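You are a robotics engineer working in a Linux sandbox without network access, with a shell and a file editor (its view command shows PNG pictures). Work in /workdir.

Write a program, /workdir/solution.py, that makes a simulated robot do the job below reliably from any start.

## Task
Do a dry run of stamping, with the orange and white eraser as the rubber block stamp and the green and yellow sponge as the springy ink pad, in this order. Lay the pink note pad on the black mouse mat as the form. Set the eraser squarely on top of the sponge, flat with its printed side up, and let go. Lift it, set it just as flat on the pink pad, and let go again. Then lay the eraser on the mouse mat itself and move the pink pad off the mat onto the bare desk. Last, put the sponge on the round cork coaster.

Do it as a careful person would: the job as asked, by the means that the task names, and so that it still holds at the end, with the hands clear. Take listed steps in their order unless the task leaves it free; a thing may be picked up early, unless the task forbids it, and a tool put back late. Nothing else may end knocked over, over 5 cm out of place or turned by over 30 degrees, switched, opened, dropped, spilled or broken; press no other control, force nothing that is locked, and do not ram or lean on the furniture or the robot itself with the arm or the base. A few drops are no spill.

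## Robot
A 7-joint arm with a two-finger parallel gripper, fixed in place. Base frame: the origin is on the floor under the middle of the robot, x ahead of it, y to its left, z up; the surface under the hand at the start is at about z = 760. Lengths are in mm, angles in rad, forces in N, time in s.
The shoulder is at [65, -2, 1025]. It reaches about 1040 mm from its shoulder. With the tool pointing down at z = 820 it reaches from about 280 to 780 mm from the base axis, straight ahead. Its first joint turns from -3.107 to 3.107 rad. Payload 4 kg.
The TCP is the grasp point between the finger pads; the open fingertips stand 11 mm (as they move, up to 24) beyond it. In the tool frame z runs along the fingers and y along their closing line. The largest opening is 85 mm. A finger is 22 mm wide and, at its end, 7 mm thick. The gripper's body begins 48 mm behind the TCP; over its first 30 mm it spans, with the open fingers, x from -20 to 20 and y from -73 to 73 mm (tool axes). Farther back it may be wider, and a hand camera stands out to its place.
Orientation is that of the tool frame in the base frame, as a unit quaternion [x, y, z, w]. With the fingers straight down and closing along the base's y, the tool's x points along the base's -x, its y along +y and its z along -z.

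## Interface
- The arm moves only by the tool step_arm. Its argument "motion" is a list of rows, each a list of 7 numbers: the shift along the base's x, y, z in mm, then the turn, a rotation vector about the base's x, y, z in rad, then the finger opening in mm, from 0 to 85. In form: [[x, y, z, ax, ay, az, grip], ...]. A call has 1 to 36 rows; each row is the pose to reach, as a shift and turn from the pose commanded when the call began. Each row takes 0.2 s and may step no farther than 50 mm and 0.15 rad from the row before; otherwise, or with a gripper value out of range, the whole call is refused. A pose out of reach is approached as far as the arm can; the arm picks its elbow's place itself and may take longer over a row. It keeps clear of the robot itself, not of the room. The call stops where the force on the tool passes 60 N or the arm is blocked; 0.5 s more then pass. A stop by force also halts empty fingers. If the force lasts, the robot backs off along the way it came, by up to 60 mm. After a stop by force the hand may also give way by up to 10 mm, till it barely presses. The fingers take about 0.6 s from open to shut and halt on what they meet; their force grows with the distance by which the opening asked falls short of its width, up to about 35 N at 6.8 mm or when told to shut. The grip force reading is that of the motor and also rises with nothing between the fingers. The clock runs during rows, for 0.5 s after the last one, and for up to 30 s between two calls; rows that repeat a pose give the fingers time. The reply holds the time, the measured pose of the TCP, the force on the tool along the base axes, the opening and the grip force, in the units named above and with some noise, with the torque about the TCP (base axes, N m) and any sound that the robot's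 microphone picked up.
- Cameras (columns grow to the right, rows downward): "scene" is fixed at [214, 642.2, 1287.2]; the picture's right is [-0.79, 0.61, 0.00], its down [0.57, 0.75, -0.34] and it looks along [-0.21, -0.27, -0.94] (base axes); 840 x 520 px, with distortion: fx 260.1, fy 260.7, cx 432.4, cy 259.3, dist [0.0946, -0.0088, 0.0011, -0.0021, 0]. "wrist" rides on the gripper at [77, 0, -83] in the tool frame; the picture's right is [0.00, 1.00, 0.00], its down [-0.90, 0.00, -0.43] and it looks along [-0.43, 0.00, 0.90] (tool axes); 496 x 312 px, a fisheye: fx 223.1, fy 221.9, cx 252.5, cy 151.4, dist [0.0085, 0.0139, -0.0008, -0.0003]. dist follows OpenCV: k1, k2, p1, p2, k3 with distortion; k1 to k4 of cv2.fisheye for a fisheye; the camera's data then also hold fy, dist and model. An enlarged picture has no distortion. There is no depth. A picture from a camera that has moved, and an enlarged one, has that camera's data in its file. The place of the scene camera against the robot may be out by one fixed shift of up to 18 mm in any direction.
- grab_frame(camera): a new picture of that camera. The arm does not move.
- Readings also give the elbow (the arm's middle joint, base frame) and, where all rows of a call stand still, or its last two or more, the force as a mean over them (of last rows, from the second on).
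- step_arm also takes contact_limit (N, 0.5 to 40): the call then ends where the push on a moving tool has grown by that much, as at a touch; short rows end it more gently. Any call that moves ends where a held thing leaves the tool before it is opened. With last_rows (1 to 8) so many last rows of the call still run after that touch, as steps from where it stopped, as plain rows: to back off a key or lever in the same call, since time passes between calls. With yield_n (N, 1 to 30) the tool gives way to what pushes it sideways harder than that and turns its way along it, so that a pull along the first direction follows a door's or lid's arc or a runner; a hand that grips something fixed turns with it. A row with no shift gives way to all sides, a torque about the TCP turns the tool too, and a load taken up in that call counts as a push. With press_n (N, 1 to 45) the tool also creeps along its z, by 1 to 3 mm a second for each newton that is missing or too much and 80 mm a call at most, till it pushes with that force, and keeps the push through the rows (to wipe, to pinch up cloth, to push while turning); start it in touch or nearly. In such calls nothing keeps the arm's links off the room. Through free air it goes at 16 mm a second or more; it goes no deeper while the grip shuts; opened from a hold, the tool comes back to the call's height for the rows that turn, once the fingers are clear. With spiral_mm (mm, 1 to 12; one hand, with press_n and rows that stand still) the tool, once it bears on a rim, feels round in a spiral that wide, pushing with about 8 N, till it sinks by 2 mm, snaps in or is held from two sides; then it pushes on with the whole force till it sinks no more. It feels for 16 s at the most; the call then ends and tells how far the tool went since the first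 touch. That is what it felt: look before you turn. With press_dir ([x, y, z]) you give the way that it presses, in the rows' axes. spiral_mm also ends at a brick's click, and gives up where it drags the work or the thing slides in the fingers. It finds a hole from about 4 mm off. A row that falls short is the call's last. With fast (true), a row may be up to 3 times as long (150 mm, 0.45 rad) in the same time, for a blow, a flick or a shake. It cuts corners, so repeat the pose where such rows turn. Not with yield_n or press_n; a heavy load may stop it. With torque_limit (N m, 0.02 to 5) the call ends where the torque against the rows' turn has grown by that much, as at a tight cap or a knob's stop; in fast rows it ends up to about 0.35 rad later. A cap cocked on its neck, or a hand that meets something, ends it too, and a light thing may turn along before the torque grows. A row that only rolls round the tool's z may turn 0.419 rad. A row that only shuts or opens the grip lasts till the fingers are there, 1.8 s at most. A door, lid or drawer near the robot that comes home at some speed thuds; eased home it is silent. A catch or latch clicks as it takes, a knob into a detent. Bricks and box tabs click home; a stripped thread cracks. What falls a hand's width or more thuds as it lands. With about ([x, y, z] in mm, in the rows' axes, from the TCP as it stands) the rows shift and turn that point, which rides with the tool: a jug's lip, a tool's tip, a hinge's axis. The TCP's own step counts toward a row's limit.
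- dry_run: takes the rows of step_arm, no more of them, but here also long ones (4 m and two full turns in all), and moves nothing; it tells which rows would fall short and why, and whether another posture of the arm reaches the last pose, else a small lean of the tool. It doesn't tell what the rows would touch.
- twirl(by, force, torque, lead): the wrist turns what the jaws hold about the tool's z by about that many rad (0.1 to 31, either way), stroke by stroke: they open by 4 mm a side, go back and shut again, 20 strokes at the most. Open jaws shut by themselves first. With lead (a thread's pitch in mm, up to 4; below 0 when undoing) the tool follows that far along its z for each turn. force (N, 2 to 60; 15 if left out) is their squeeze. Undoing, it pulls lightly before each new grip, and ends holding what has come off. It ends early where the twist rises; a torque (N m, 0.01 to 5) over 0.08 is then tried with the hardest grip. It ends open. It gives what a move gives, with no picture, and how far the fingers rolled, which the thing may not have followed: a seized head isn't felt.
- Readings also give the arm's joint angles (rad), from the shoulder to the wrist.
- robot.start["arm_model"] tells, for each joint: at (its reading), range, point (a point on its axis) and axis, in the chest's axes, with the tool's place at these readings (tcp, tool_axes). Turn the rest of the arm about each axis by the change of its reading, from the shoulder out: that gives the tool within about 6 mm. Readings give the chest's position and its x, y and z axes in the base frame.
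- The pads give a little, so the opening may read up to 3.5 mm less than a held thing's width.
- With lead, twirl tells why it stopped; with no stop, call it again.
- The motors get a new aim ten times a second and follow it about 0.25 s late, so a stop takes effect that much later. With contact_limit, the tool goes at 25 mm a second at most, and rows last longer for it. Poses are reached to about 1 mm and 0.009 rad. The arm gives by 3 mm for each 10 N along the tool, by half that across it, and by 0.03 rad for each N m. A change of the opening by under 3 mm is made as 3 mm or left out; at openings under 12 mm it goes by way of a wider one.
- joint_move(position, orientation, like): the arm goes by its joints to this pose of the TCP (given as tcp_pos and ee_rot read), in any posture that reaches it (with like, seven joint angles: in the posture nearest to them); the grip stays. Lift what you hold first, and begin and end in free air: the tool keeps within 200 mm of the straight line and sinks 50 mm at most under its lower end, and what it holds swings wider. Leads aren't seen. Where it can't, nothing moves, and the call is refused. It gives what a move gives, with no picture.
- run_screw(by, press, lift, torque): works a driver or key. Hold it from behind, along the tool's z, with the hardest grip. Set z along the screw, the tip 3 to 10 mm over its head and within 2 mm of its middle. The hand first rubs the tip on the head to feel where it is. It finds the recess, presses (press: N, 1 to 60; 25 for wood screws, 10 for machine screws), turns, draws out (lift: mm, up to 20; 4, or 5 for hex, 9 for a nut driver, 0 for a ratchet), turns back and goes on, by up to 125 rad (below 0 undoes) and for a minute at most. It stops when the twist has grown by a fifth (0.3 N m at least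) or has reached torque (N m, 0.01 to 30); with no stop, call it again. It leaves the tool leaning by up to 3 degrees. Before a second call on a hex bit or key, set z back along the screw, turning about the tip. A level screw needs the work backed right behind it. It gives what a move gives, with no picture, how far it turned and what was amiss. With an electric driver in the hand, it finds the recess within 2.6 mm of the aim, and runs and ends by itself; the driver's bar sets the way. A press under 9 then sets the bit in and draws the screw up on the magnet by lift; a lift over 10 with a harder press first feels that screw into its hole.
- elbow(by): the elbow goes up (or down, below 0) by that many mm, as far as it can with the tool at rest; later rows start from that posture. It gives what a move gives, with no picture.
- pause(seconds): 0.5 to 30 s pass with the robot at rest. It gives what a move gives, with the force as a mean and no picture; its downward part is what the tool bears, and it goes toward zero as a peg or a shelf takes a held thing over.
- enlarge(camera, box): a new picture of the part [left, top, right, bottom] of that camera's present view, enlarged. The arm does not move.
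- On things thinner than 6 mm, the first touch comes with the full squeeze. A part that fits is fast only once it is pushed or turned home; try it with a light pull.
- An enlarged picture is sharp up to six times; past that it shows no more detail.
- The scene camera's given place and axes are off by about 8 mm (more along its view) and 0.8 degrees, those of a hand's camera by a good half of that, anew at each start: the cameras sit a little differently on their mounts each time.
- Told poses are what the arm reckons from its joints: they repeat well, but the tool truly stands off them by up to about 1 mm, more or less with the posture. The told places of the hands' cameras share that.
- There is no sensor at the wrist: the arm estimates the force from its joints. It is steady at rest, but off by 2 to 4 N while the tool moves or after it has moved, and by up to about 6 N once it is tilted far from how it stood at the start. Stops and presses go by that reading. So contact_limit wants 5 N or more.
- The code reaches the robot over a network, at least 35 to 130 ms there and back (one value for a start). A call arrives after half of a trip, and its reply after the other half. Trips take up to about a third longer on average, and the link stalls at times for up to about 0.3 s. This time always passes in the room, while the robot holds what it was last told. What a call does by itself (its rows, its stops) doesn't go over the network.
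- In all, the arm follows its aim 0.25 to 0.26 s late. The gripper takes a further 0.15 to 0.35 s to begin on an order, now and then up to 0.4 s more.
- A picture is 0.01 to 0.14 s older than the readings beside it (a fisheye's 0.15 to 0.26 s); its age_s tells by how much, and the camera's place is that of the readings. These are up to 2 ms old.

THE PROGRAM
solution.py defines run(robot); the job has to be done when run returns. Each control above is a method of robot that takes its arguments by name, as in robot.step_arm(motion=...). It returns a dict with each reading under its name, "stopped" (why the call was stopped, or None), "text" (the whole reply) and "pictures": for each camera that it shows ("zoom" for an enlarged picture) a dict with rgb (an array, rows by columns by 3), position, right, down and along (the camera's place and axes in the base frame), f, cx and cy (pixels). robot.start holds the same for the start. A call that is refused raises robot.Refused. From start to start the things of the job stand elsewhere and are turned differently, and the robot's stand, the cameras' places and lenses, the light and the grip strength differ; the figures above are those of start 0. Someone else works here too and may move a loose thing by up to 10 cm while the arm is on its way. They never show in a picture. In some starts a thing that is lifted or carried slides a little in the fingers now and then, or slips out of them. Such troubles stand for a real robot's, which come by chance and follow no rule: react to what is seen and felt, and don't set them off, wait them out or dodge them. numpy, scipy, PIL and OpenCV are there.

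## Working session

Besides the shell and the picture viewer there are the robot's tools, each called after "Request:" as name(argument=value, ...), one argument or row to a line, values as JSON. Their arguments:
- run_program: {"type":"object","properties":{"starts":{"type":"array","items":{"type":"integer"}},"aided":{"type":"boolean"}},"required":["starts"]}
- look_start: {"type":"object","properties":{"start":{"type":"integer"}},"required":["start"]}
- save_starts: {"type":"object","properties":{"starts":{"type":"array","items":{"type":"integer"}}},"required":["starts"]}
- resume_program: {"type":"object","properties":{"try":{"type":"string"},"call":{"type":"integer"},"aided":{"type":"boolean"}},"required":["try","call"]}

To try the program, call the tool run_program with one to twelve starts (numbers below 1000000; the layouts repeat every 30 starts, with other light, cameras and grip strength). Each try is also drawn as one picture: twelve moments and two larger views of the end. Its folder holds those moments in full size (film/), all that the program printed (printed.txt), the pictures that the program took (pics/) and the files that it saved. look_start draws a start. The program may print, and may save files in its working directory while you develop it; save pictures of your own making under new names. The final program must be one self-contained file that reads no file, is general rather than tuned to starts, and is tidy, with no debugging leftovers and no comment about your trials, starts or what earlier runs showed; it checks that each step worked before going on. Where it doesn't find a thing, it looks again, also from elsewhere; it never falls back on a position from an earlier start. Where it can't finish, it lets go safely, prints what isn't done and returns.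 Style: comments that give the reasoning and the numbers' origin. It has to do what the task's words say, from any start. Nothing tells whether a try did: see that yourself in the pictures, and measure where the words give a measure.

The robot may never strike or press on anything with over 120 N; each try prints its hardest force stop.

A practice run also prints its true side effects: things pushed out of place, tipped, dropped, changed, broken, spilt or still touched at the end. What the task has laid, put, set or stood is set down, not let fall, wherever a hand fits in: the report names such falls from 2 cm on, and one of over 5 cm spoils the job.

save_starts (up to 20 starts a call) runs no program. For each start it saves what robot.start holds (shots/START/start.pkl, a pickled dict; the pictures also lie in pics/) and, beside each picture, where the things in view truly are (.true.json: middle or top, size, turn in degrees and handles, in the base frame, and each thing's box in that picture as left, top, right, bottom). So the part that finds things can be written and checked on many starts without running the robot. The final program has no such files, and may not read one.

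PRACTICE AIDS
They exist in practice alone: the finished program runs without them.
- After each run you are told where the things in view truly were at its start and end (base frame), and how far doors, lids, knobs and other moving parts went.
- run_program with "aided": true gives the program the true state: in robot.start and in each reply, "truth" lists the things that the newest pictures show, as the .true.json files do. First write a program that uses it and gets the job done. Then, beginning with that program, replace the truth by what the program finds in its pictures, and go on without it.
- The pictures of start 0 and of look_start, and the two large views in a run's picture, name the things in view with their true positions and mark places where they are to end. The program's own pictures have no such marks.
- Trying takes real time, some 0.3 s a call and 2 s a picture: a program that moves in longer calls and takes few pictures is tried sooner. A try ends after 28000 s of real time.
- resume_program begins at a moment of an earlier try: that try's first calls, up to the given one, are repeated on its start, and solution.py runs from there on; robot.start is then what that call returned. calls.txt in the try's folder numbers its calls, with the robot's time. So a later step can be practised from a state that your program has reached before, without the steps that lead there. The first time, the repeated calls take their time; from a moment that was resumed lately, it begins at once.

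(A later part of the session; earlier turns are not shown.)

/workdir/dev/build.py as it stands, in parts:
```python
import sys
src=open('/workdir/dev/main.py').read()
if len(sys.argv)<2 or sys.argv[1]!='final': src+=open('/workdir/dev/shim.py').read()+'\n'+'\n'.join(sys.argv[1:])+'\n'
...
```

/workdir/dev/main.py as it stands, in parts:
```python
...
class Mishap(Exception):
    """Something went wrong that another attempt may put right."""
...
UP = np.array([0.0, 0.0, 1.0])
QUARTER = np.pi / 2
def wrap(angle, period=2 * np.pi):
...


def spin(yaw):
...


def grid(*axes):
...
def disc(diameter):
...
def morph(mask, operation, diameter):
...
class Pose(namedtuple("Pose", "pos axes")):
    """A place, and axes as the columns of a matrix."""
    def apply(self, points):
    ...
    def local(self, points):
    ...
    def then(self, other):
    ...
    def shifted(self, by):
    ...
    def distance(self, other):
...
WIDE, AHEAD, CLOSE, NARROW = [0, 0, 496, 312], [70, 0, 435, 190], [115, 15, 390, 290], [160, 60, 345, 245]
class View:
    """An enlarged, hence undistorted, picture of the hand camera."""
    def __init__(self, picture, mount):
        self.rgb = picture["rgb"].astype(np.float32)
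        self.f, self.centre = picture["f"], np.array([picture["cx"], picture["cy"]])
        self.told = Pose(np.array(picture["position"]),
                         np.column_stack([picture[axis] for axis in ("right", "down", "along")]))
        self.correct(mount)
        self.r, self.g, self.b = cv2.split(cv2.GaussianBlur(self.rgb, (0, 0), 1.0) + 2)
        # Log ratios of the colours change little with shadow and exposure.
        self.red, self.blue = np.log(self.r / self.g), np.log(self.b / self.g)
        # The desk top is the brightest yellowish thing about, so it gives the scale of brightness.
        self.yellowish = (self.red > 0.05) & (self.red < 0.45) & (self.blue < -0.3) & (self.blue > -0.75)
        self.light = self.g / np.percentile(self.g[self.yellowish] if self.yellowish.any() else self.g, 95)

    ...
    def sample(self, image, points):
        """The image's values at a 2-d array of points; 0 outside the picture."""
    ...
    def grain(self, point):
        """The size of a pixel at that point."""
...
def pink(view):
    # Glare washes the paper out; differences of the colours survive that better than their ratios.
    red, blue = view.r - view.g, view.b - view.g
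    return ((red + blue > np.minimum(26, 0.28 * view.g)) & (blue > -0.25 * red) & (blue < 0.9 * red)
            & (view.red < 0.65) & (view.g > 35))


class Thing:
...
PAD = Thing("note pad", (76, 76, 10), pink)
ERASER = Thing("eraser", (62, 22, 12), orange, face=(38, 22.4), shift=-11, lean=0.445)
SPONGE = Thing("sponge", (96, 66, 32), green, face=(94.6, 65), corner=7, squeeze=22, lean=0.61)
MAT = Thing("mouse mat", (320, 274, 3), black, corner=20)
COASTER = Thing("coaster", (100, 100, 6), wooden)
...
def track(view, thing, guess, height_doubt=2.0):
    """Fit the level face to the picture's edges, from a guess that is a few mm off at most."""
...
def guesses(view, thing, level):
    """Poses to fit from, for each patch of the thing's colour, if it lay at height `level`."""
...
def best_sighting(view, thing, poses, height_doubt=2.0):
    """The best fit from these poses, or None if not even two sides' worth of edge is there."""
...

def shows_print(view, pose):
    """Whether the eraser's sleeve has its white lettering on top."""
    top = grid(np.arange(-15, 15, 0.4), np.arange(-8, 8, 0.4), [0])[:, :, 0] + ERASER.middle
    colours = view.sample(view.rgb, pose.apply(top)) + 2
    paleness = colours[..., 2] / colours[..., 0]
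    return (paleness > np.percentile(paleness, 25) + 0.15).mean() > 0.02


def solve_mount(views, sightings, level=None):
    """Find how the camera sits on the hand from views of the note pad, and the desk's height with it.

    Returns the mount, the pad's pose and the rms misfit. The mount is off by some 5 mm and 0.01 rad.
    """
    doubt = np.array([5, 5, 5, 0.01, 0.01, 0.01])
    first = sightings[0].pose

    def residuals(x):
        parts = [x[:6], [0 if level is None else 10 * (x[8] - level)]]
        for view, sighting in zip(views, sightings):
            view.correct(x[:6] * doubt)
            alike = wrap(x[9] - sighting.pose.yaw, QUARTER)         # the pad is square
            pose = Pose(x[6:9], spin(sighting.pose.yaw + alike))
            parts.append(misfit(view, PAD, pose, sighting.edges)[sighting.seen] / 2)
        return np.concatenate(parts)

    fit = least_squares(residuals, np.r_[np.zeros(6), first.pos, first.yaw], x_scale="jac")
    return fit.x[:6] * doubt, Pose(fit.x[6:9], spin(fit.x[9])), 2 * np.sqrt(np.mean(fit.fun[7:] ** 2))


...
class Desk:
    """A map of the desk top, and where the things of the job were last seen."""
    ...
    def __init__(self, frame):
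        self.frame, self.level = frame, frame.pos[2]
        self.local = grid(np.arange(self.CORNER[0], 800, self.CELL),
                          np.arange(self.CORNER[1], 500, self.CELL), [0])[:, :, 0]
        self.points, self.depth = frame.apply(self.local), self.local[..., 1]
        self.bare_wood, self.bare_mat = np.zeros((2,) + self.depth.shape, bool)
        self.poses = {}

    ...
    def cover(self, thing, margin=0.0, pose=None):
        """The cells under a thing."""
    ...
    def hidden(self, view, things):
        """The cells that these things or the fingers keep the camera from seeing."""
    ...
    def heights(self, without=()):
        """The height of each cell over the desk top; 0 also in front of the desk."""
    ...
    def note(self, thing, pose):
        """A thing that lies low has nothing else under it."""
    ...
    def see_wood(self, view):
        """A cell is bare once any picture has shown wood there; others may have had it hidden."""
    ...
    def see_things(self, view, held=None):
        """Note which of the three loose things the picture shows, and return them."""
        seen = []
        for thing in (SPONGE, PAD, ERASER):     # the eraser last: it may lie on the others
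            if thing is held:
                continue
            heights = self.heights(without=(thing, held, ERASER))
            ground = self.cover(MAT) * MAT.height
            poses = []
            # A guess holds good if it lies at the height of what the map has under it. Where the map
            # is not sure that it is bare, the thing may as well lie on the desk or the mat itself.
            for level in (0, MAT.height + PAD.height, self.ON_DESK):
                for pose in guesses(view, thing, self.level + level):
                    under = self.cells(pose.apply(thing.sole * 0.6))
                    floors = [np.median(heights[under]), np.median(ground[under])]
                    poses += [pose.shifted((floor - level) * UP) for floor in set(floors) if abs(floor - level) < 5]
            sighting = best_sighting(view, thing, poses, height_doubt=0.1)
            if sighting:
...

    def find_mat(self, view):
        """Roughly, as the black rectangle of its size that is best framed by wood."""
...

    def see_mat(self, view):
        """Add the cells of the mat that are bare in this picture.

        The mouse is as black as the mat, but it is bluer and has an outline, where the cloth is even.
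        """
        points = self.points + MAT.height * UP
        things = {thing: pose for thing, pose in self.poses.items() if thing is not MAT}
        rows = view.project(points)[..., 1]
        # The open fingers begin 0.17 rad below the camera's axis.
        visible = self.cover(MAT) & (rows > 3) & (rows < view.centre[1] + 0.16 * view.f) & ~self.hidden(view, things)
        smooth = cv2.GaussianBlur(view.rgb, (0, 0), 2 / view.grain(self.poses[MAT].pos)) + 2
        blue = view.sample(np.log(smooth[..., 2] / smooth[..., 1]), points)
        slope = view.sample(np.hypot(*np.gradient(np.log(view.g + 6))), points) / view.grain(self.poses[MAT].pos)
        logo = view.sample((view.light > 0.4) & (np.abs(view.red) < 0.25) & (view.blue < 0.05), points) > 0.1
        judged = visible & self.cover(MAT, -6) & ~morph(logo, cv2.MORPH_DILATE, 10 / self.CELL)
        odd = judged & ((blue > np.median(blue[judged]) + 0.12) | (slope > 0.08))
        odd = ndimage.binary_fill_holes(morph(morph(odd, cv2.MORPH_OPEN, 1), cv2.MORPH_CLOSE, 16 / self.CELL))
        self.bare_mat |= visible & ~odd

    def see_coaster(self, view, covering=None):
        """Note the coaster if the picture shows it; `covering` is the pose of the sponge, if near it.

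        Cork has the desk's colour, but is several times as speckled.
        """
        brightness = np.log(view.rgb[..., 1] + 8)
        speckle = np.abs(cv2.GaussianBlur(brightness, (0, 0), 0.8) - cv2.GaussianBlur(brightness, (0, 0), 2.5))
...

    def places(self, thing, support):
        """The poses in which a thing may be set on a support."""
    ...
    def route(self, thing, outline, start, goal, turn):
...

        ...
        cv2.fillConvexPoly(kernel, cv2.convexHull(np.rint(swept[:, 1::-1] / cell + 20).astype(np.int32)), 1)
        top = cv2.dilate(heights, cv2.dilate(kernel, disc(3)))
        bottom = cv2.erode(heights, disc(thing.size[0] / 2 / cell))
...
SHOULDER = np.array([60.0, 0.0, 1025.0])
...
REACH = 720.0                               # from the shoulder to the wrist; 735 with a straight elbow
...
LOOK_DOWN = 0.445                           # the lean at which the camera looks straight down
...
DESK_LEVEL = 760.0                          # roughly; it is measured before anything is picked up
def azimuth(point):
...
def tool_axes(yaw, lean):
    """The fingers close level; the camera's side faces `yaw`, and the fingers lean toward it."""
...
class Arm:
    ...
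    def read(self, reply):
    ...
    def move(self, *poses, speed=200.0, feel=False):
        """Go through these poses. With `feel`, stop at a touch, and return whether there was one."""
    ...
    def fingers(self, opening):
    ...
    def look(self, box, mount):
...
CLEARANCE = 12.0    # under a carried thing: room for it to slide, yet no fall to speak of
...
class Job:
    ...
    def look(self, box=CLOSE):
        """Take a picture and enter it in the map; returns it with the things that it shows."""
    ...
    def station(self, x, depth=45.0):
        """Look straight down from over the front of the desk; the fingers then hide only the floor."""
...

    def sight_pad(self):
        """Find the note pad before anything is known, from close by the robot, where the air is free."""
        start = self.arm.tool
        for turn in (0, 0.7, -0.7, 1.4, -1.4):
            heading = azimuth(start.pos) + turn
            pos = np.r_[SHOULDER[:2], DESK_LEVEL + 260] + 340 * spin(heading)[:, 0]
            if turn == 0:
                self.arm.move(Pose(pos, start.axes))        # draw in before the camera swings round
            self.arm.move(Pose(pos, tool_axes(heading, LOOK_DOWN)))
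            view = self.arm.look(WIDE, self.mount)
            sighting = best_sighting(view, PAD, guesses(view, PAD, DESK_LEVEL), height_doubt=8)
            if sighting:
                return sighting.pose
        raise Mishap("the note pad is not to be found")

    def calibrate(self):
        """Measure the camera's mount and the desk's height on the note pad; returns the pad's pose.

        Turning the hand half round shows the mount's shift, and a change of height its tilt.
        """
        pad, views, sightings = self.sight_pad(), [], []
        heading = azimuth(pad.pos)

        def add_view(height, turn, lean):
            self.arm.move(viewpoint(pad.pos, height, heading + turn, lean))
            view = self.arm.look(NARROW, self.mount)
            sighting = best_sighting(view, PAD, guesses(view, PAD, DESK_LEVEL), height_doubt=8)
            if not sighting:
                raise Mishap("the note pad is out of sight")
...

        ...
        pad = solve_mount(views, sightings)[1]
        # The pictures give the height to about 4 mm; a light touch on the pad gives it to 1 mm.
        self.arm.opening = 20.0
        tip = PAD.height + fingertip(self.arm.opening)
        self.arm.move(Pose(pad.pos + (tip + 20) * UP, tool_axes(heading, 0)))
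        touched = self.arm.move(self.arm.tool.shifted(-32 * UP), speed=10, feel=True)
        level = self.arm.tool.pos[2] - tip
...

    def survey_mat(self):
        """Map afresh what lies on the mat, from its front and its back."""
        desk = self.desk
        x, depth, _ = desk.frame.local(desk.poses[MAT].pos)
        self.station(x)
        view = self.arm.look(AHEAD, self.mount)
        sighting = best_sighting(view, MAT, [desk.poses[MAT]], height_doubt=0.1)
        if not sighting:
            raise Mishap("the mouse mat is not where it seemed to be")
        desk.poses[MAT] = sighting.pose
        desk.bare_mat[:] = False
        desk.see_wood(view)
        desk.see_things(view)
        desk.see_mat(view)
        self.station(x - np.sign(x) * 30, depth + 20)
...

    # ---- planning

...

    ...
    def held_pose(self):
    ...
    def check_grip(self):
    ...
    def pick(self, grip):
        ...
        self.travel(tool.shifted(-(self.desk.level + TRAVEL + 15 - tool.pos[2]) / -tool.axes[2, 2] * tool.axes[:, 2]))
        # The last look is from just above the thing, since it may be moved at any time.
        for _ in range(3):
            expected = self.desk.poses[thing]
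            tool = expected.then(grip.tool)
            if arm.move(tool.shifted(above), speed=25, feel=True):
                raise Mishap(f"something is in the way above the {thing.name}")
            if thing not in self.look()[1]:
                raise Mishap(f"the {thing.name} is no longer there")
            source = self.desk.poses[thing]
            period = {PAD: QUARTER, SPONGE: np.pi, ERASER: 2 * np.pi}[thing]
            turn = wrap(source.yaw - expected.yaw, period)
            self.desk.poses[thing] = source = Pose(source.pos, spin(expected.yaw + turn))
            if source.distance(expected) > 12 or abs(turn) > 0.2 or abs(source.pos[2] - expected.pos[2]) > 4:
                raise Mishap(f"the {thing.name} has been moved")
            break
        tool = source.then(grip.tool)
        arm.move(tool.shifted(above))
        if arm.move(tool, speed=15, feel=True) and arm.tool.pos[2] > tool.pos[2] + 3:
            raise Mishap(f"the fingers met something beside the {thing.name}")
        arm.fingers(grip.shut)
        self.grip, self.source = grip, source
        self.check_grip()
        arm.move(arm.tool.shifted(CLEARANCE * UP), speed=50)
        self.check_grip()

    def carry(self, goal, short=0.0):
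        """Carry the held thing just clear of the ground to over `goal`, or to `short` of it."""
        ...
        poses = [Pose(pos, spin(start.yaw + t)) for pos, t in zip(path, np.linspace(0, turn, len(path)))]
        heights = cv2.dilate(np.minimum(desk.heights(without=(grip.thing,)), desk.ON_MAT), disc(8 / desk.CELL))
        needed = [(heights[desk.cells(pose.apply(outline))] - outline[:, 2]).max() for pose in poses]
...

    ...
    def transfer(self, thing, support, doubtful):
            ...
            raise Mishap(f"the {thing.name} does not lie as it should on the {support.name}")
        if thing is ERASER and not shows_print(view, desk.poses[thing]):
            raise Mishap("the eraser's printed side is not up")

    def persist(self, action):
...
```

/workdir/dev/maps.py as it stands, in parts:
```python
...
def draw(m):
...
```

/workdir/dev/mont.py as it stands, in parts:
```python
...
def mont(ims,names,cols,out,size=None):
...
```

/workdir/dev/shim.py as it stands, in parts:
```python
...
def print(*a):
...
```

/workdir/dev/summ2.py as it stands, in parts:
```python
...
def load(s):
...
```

View /workdir/dev/v.png

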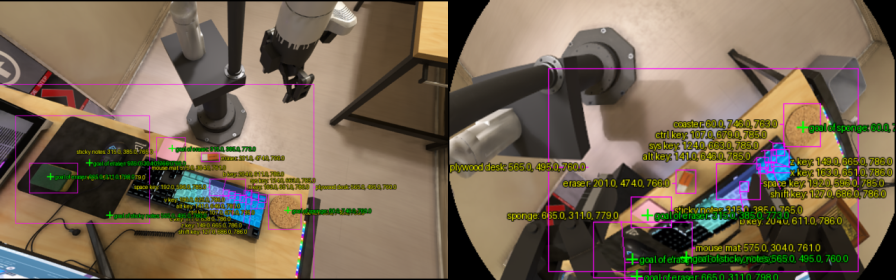

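```bash
cd /workdir; python3 - <<'E'
import sys,pickle; sys.path.insert(0,'dev')
from main import *; from summ2 import load; from mont import mont
print([np.round(load(s)[0]['pictures']['scene']['position']).astype(int).tolist() for s in range(30)])
ims=[]
for s in (16,25,22):
    st,T=load(s); ims.append(cv2.resize(st['pictures']['scene']['rgb'][:330,160:680],None,fx=1.2,fy=1.2))
for s in (16,25,22):
    st,T=load(s); ims.append(cv2.resize(st['pictures']['wrist']['rgb'],None,fx=1.25,fy=1.25))
mont(ims,[16,25,22]*2,3,'dev/v.png')
E
```

```text
[[214, 642, 1287], [58, 644, 1287], [54, 642, 1447], [392, 647, 1287], [221, 642, 1447], [68, 648, 1292], [50, 641, 1447], [215, 640, 1448], [59, 498, 1287], [54, 636, 1450], [412, -479, 1460], [65, 650, 1450], [222, 642, 1447], [64, 649, 1289], [53, 495, 1446], [219, 489, 1448], [216, 642, 1447], [222, 640, 1447], [223, 642, 1447], [47, -628, 1456], [221, 641, 1447], [393, 643, 1287], [63, 485, 1294], [54, 642, 1287], [227, 499, 1446], [56, 642, 1288], [63, 649, 1449], [223, 644, 1446], [49, 494, 1286], [394, 494, 1447]]
```

View /workdir/dev/v.png

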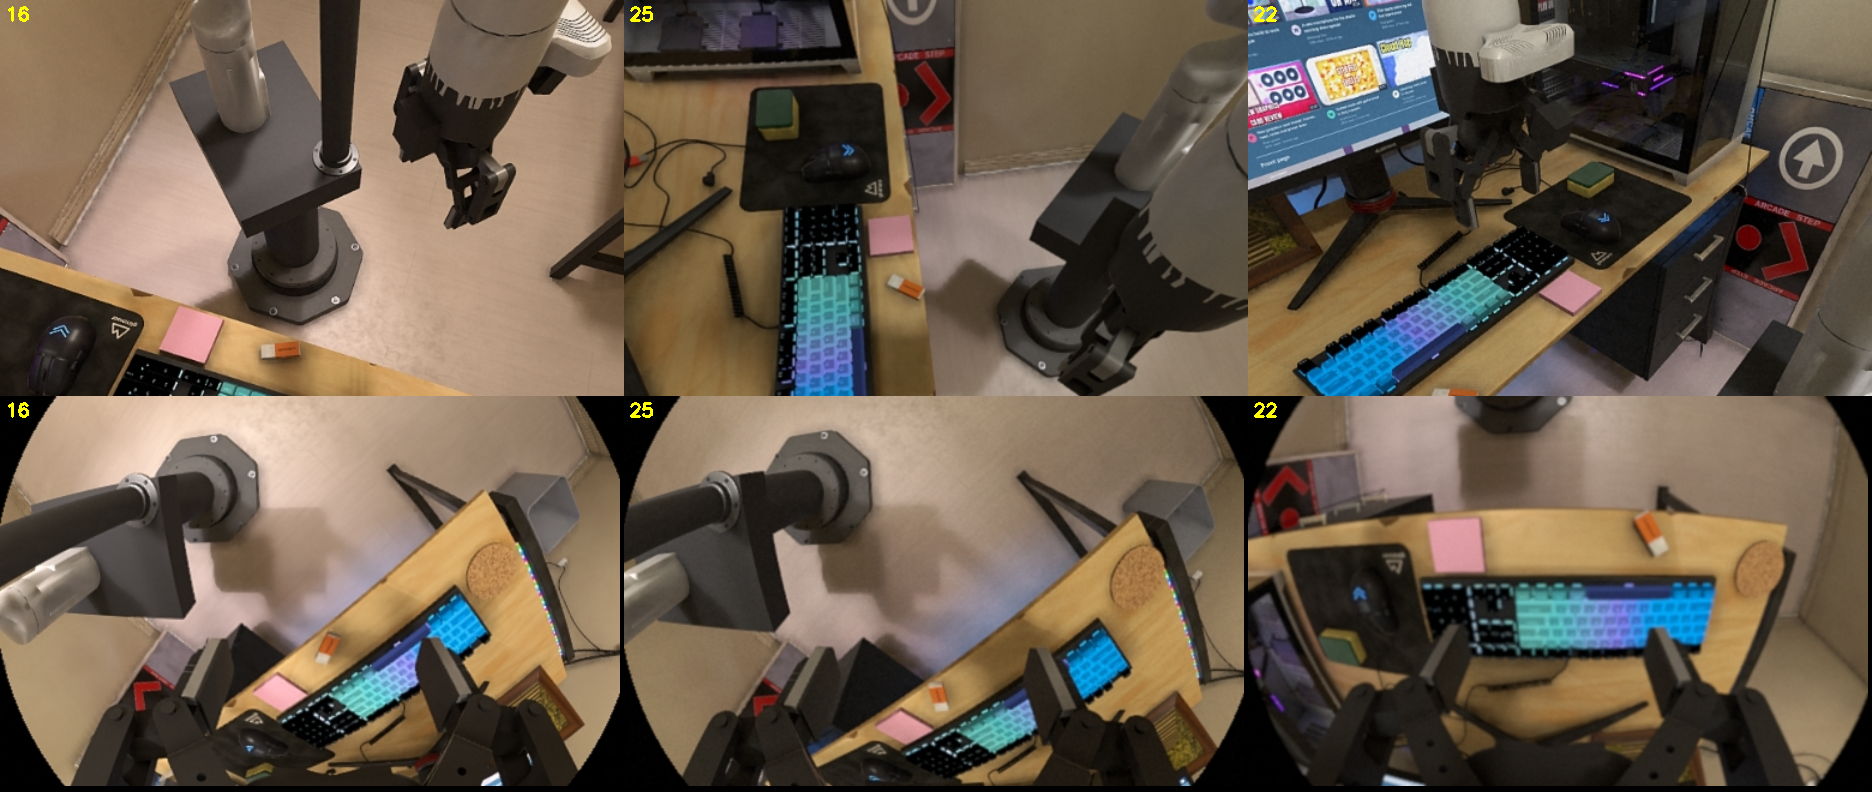

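```bash
cd /workdir
cat > dev/t4.py <<'E'
import sys,pickle,glob; sys.path.insert(0,'dev')
from main import *; from mont import mont
L=pickle.load(open('runs/008_start17/log.pkl','rb')); im=L[0]['pic']['rgb']; print('pad17',im[244:252:3,156:166:3].reshape(-1,3).tolist(),'floor',im[250,230],im[270,215],'wood',im[275,130])
L=pickle.load(open('runs/007_start2/log.pkl','rb')); im=L[13]['pic']['rgb']; print('pad on mat',im[310:370:20,260].tolist())
ims=[];n=[]
for d in sorted(glob.glob('runs/00[78]*')):
    L=pickle.load(open(d+'/log.pkl','rb'))
    if len(L)<10: continue
    for i in (8,9):
        l=L[i]; v=View(l['pic'],l['mount']); mat=Pose(*L[10]['poses']['mouse mat'])
        P=mat.apply(grid(np.arange(150,-150,-2),np.arange(-170,170,2),[3])[:,:,0][...,[1,0,2]])
        gr=v.grain(mat.pos)
        smooth = cv2.GaussianBlur(v.rgb, (0, 0), 2 / gr) + 2
        blue = v.sample(np.log(smooth[..., 2] / smooth[..., 1]), P)
        slope = v.sample(np.hypot(*np.gradient(np.log(v.g + 6))), P) / gr
        if i==8: print(d,gr.round(2),'slope',np.percentile(slope[80:130,80:140],[50,99,100]).round(3),'g',np.median(v.sample(v.g,P)[80:130,80:140]).round())
        o=np.clip(v.sample(v.rgb,P)*3,0,255).astype(np.uint8)
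        f=np.clip(np.dstack([slope*3000,slope*0,(blue-np.median(blue))*1000]),0,255).astype(np.uint8)
        ims+=[o,f]; n+=[d[-2:],'']
mont(ims,n,12,'dev/v.png',1)
E
python3 dev/t4.py;  python3 -c "
import cv2;i=cv2.imread('dev/v.png');print(i.shape)"
```

```text
pad17 [[255, 237, 240], [255, 239, 243], [255, 241, 246], [252, 243, 248], [254, 234, 239], [255, 239, 242], [255, 240, 244], [255, 243, 247], [255, 237, 240], [255, 237, 239], [254, 237, 240], [253, 238, 241]] floor [163 134 100] [255 224 193] wood [254 253 161]
pad on mat [[186, 126, 123], [254, 214, 223], [255, 236, 247]]
runs/007_start2 1.73 slope [0.012 0.032 0.04 ] g 29.0
runs/007_start9 1.71 slope [0.012 0.031 0.039] g 27.0
runs/008_start1 1.74 slope [0.012 0.031 0.037] g 40.0
runs/008_start11 1.72 slope [0.013 0.033 0.039] g 27.0
runs/008_start19 1.67 slope [0.012 0.032 0.041] g 34.0
runs/008_start22 1.76 slope [0.012 0.035 0.043] g 25.0
runs/008_start25 1.71 slope [0.014 0.037 0.047] g 26.0
runs/008_start4 1.69 slope [0.017 0.044 0.057] g 33.0
runs/008_start6 1.72 slope [0.012 0.031 0.038] g 28.0
(450, 2040, 3)
```

View /workdir/dev/v.png

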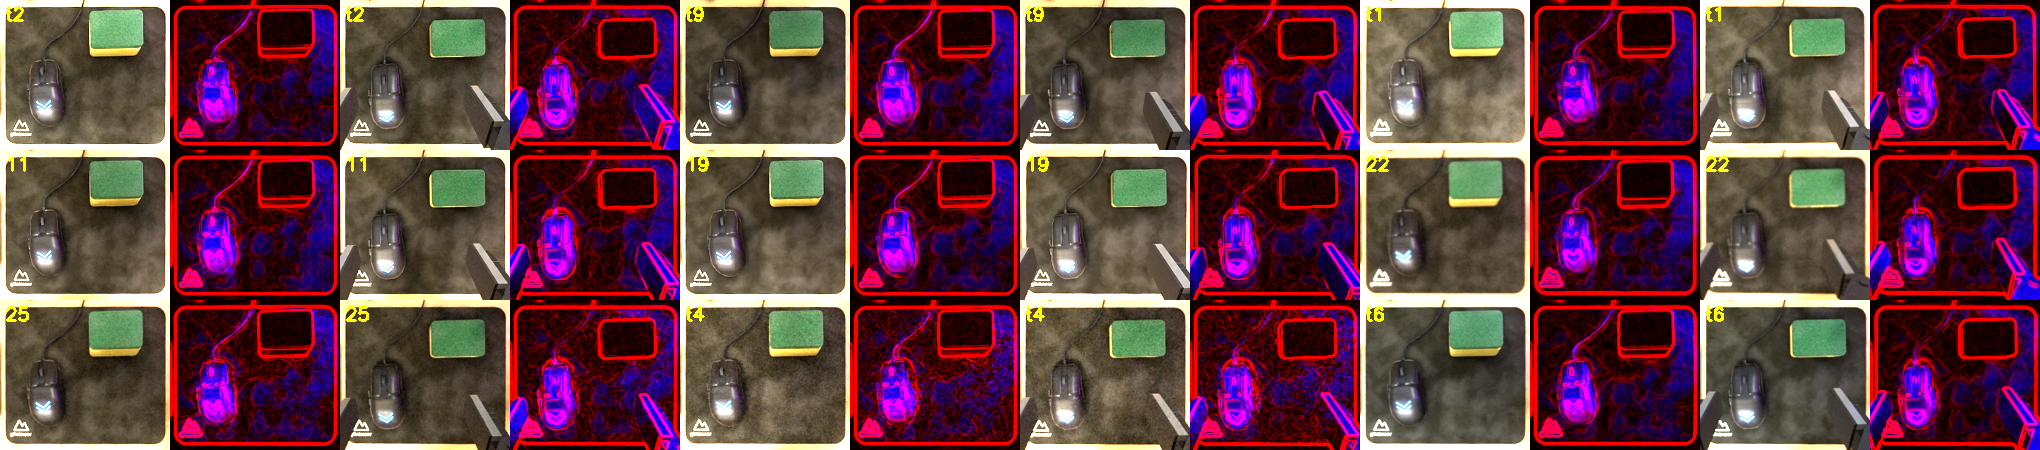

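```bash
cd /workdir; cat > dev/ed.py <<'E'
def edit(*pairs, path='/workdir/dev/main.py'):
    s=open(path).read()
    for a,b in zip(pairs[::2],pairs[1::2]):
        assert s.count(a)==1,(s.count(a),a)
        s=s.replace(a,b)
    open(path,'w').write(s)
def between(a,b,new,path='/workdir/dev/main.py'):
    s=open(path).read(); assert s.count(a)==1,(s.count(a),a); i=s.index(a); j=s.index(b,i+1) if b else len(s)
    open(path,'w').write(s[:i]+new+s[j:])
E
python3 - <<'E'
import sys; sys.path.insert(0,'/workdir/dev')
from ed import *
edit('''        self.yellowish = (self.red > 0.05) & (self.red < 0.45) & (self.blue < -0.3) & (self.blue > -0.75)
''','''        self.clipped = self.r > 252
        self.yellowish = (((self.red > 0.05) | self.clipped) & (self.red < 0.45)
                          & (self.blue < -0.3) & (self.blue > -0.75))
''','''    # Glare washes the paper out; differences of the colours survive that better than their ratios.
    red, blue = view.r - view.g, view.b - view.g
    return ((red + blue > np.minimum(26, 0.28 * view.g)) & (blue > -0.25 * red) & (blue < 0.9 * red)
            & (view.red < 0.65) & (view.g > 35))
''','''    # Glare washes the paper out; differences of the colours survive that better than their ratios.
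    # Among dark things it is overexposed, and is then told from desk and floor by its blue alone.
    red, blue = view.r - view.g, view.b - view.g
    return (((red + blue > np.minimum(26, 0.28 * view.g)) & (blue > -0.25 * red) & (blue < 0.9 * red)
             & (view.red < 0.65) & (view.g > 35)) | (view.clipped & (blue > -1)))
''')
between('def shows_print','def solve_mount','''def confirms(view, thing, pose):
    """Whether a partly hidden thing is where it should be: a piece of an edge each way will do."""
    sighting = track(view, thing, pose, height_doubt=4)
    return sighting.pose.distance(pose) < 6 and sighting.seen.reshape(2, -1).sum(1).min() >= 4


def print_contrast(view, pose):
    top = grid(np.arange(-16, 16, 0.3), np.arange(-8, 8, 0.3), [0])[:, :, 0] + ERASER.middle
    red = np.log(view.sample(cv2.GaussianBlur(view.rgb[..., 0], (0, 0), 0.7), pose.apply(top)) + 5)
    return np.percentile(cv2.morphologyEx(red, cv2.MORPH_BLACKHAT, disc(6 / 0.3)), [50, 92])


''')
between('''            sighting = best_sighting(view, thing, poses, height_doubt=0.1)''','    def find_mat','''            sighting, old = best_sighting(view, thing, poses, height_doubt=0.1), self.poses.get(thing)
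            # A partial view is less exact, so it only confirms the old pose where it can.
            if old and not (sighting and sighting.fit > 0.7) and confirms(view, thing, old):
                seen.append(thing)
            elif sighting:
                self.note(thing, sighting.pose)
                seen.append(thing)
        return seen

''')
between('    def see_mat','    def see_coaster','''    def see_mat(self, view):
        """Map what stands on the mat, besides the things of the job.

        The mouse is as black as the cloth, but bluer, and it has an outline where the cloth is even.
        """
        points, grain = self.points + MAT.height * UP, view.grain(self.poses[MAT].pos)
        smooth = cv2.GaussianBlur(view.rgb, (0, 0), 2 / grain) + 2
        blue = view.sample(np.log(smooth[..., 2] / smooth[..., 1]), points)
        slope = view.sample(np.hypot(*np.gradient(np.log(view.g + 6))), points)
        logo = view.sample((view.light > 0.4) & (np.abs(view.red) < 0.25) & (view.blue < 0), points) > 0.1
        things = {thing: pose for thing, pose in self.poses.items() if thing is not MAT}
        cloth = self.cover(MAT, -8) & ~self.hidden(view, things) & ~morph(logo, cv2.MORPH_DILATE, 10 / self.CELL)
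        edges = cloth & (slope > 4.5 * np.median(slope[cloth]))
        # Coloured light makes the cloth bluer too, but without edges.
        odd = edges | (cloth & (blue > np.median(blue[cloth]) + 0.1) & morph(edges, cv2.MORPH_DILATE, 16 / self.CELL))
        odd = ndimage.binary_fill_holes(morph(odd, cv2.MORPH_CLOSE, 14 / self.CELL))
        # The outline has gaps; the hull of a thick patch and the edges round it closes them.
        cores, count = ndimage.label(morph(odd, cv2.MORPH_OPEN, 28 / self.CELL))
        taken = odd.astype(np.uint8)
        for core in range(1, count + 1):
            body = odd & morph(cores == core, cv2.MORPH_DILATE, 24 / self.CELL)
            cv2.fillConvexPoly(taken, cv2.convexHull(np.argwhere(body)[:, ::-1].astype(np.int32)), 1)
        self.bare_mat = taken == 0

''')
between('    def sight_pad','    def calibrate','''    def sight_pad(self):
        """Find the note pad before anything is known, from a ring close round the robot, where the air is free."""
        def on_ring(heading, radius=340.0):
            # Farther round than 1.3 rad, the upper arm would meet the scene camera's mast.
            heading = np.clip(heading, -1.3, 1.3)
            return np.r_[SHOULDER[:2], DESK_LEVEL + 260] + radius * spin(heading)[:, 0]

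        def sight(heading, box):
            self.arm.move(Pose(on_ring(heading), tool_axes(heading, LOOK_DOWN)))
            view = self.arm.look(box, self.mount)
            near = [pose for pose in guesses(view, PAD, DESK_LEVEL) if np.linalg.norm(pose.pos - SHOULDER) < REACH]
            sighting = best_sighting(view, PAD, near, height_doubt=8)
            return sighting.pose if sighting and sighting.fit > 0.7 else None

        # Draw in before the camera swings round.
        start = self.arm.tool
        ahead = azimuth(start.pos)
        self.arm.move(Pose(on_ring(ahead, np.linalg.norm((start.pos - SHOULDER)[:2])), start.axes),
                      Pose(on_ring(ahead), start.axes))
        for heading in sorted((-1.2, -0.6, 0.0, 0.45, 0.9, 1.3), key=lambda h: abs(h - ahead)):
            # Pink light in the computer can pass for the pad once, but not from two places.
            first = sight(heading, WIDE)
            second = first and sight(azimuth(first.pos), CLOSE)
            if second and second.distance(first) < 40:
                return second
        raise Mishap("the note pad is not to be found")

''')
edit('''        # The pictures give the height to about 4 mm; a light touch on the pad gives it to 1 mm.''','''        # These pictures give the height to about 12 mm; a light touch on the pad gives it to half a mm.''',
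'(tip + 20) * UP','(tip + 25) * UP','shifted(-32 * UP)','shifted(-50 * UP)')
between('    def survey_mat','    # ---- planning','''    def survey_mat(self):
        """Measure the mat from over its front, and map afresh what lies on it."""
        desk = self.desk
        self.station(desk.frame.local(desk.poses[MAT].pos)[0])
        view = self.arm.look(AHEAD, self.mount)
        sighting = best_sighting(view, MAT, [desk.poses[MAT]], height_doubt=0.1)
        if not sighting:
            raise Mishap("the mouse mat is not where it seemed to be")
        desk.poses[MAT] = sighting.pose
        desk.see_wood(view)
        desk.see_things(view)
        desk.see_mat(view)

''')
edit('''        self.bare_wood, self.bare_mat = np.zeros((2,) + self.depth.shape, bool)''','''        self.bare_wood, self.bare_mat = np.zeros(self.depth.shape, bool), np.ones(self.depth.shape, bool)''')
between('''        # The last look is from just above''','''    def carry''','''        # The last look is from just above the thing, since it may be moved at any time.
        expected = self.desk.poses[thing]
        if arm.move(tool.shifted(above), speed=25, feel=True):
            raise Mishap(f"something is in the way above the {thing.name}")
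        view, seen = self.look()
        source = self.desk.poses[thing]
        turn = wrap(source.yaw - expected.yaw, QUARTER if thing is PAD else np.pi)
        if (thing not in seen or source.distance(expected) > 12 or abs(turn) > 0.2
                or abs(source.pos[2] - expected.pos[2]) > 4):
            raise Mishap(f"the {thing.name} is no longer where it was")
        self.desk.poses[thing] = source = Pose(source.pos, spin(expected.yaw + turn))
        tool = source.then(grip.tool)
        arm.move(tool.shifted(above))
        if arm.move(tool, speed=15, feel=True) and arm.tool.pos[2] > tool.pos[2] + 3:
            raise Mishap(f"the fingers met something beside the {thing.name}")
        arm.fingers(grip.shut)
        self.grip, self.source = grip, source
        self.check_grip()
        arm.move(arm.tool.shifted(CLEARANCE * UP), speed=50)
        self.check_grip()
        if not confirms(self.look()[0], thing, self.held_pose()):
            raise Mishap(f"the {thing.name} does not sit in the fingers as it should")

''')
edit('''        if thing is ERASER and not shows_print(view, desk.poses[thing]):
            raise Mishap("the eraser's printed side is not up")
''','','cv2.dilate(kernel, disc(3))','cv2.dilate(kernel, disc(16 / cell))','desk.ON_MAT), disc(8 / desk.CELL))','desk.ON_MAT), disc(10 / desk.CELL))')
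E
cat > dev/t5.py <<'E'
import sys,pickle,glob; sys.path.insert(0,'dev')
from main import *; from mont import mont; from maps import draw
TH={t.name:t for t in (PAD,ERASER,SPONGE,MAT,COASTER)}
def desk_of(l):
    D=Desk(Pose(*l['frame'])); D.poses={TH[k]:Pose(*p) for k,p in l['poses'].items()}; return D
if __name__=='__main__':
  ims=[];n=[]
  for d in sorted(glob.glob(sys.argv[1])):
    L=pickle.load(open(d+'/log.pkl','rb'))
    ii=[i for i,l in enumerate(L) if l['name'].endswith('survey_mat')]
    if not ii: continue
    i=ii[0]; l=L[i]; v=View(l['pic'],l['mount']); D=desk_of(L[i+1]); D.see_wood(v); D.see_mat(v); h=D.heights()
    t={t['name']:t for t in l['truth']}['computer mouse']; m=Pose(np.array(t['centre']),spin(np.radians(t['yaw'])))
    q=m.local(D.points[(h==45)]); print(d,'mouse x',q[:,0].min().round(),q[:,0].max().round(),'y',q[:,1].min().round(),q[:,1].max().round())
    ims.append(draw(dict(h=np.minimum(h,255),path=[]))[:,300:560]); n.append(d[-2:])
  mont(ims,n,7,'dev/v.png')
E
python3 dev/t5.py 'runs/00[78]*'; python3 - <<'E'
import sys,pickle,glob; sys.path.insert(0,'/workdir/dev')
from t5 import *
for d in ('runs/007_start2','runs/007_start9'):
    L=pickle.load(open('/workdir/'+d+'/log.pkl','rb'))
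    for i,l in enumerate(L[:30]):
        v=View(l['pic'],l['mount'])
        if l['name'].endswith('bring'): print(d[-2:],i,'sponge',confirms(v,SPONGE,Pose(*l['poses']['sponge'])),'held',confirms(v,ERASER,Pose(*l['held_pose'])))
        elif i>11 and l['name'] in('transfer','transfer/pick'):
            P=Pose(*L[i+1]['poses']['eraser']); print(d[-2:],i,l['name'],print_contrast(v,P).round(3))
E
```

```text
runs/007_start2 mouse x -43.0 39.0 y -38.0 82.0
runs/007_start9 mouse x -46.0 38.0 y -57.0 84.0
runs/008_start1 mouse x -44.0 36.0 y -51.0 69.0
runs/008_start11 mouse x -44.0 37.0 y -45.0 69.0
runs/008_start19 mouse x -46.0 36.0 y -64.0 78.0
runs/008_start22 mouse x -43.0 35.0 y -52.0 70.0
runs/008_start25 mouse x -44.0 37.0 y -37.0 79.0
runs/008_start4 mouse x -41.0 31.0 y -31.0 62.0
runs/008_start6 mouse x -44.0 36.0 y -53.0 83.0
t2 12 transfer/pick [0.005 0.232]
t2 13 sponge True held True
t2 14 sponge True held True
t2 15 sponge True held True
t2 16 transfer [0.005 0.241]
t2 19 transfer/pick [0.008 0.292]
t2 20 sponge True held True
t2 21 sponge True held True
t2 22 sponge True held True
t2 23 transfer [0.006 0.247]
t2 26 transfer/pick [0.008 0.294]
t2 27 sponge True held True
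t2 28 sponge True held True
t2 29 sponge True held True
t9 12 transfer/pick [0.003 0.234]
t9 13 sponge True held True
t9 14 sponge True held True
t9 15 sponge True held True
t9 16 sponge True held True
t9 17 sponge True held True
t9 18 sponge True held True
t9 21 transfer/pick [0.003 0.246]
t9 22 sponge True held True
t9 23 sponge True held True
t9 24 sponge True held True
t9 27 transfer/pick [0.003 0.238]
t9 28 sponge False held True
t9 29 sponge True held True
```

View /workdir/dev/v.png

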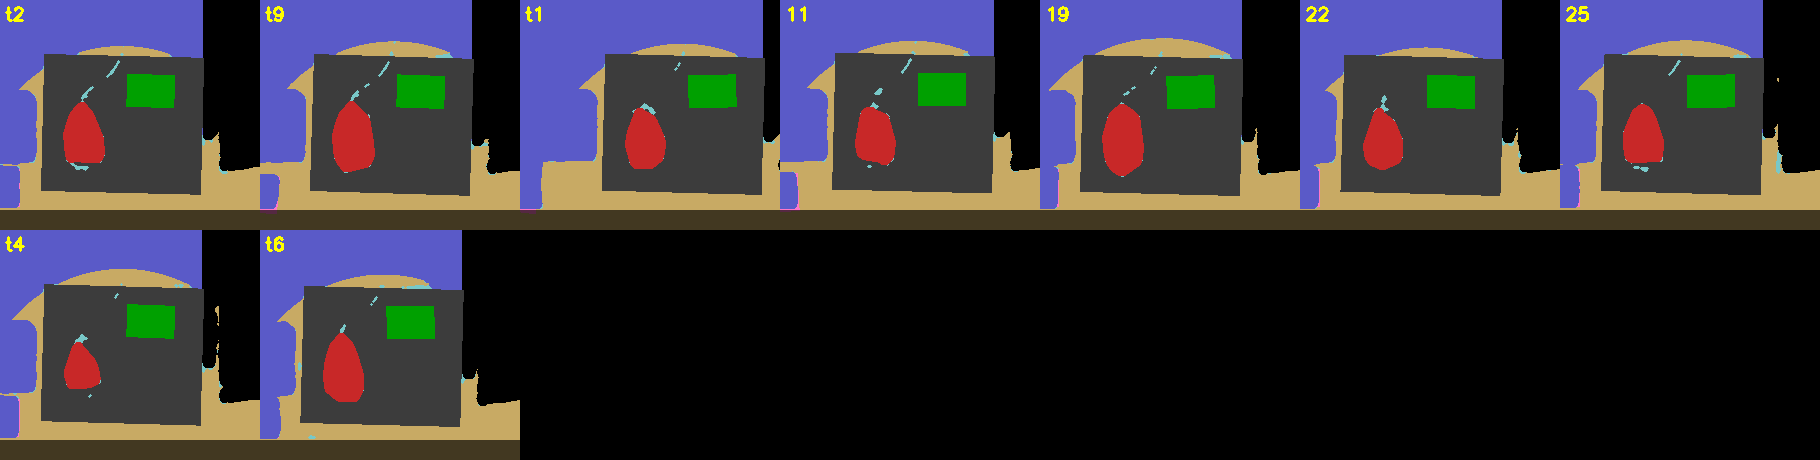

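```bash
cd /workdir; cat > dev/t6.py <<'E'
import sys,pickle,glob; sys.path.insert(0,'/workdir/dev')
from t5 import *
ims=[];n=[]
for d in ['runs/008_start4','runs/008_start25','runs/007_start2']:
    L=pickle.load(open(d+'/log.pkl','rb')); l=L[8]; v=View(l['pic'],l['mount'])
    t={t['name']:t for t in l['truth']}['computer mouse']; m=Pose(np.array(t['centre'])-[0,0,20],spin(np.radians(t['yaw'])))
    P=m.apply(grid(np.arange(100,-100,-.5),np.arange(-90,70,.5),[0])[:,:,0][...,[1,0,2]])
    smooth = cv2.GaussianBlur(v.rgb, (0, 0), 2 / 1.7) + 2
    blue = v.sample(np.log(smooth[..., 2] / smooth[..., 1]), P)
    slope = v.sample(np.hypot(*np.gradient(np.log(v.g + 6))), P)
    logo = v.sample((v.light > 0.4) & (np.abs(v.red) < 0.25) & (v.blue < 0), P)
    o=np.clip(v.sample(v.rgb,P)*3,0,255).astype(np.uint8)
    f=np.clip(np.dstack([slope*1500,logo*255,(blue-np.median(blue))*1000]),0,255).astype(np.uint8)
    for im in (o,f): cv2.rectangle(im,(180-67,200-127),(180+67,200+127),(255,255,0),1)
    ims+=[o,f]; n+=[d[-2:],'']
mont(ims,n,6,'dev/v.png')
E
python3 dev/t6.py
```

```text
(no output)
```

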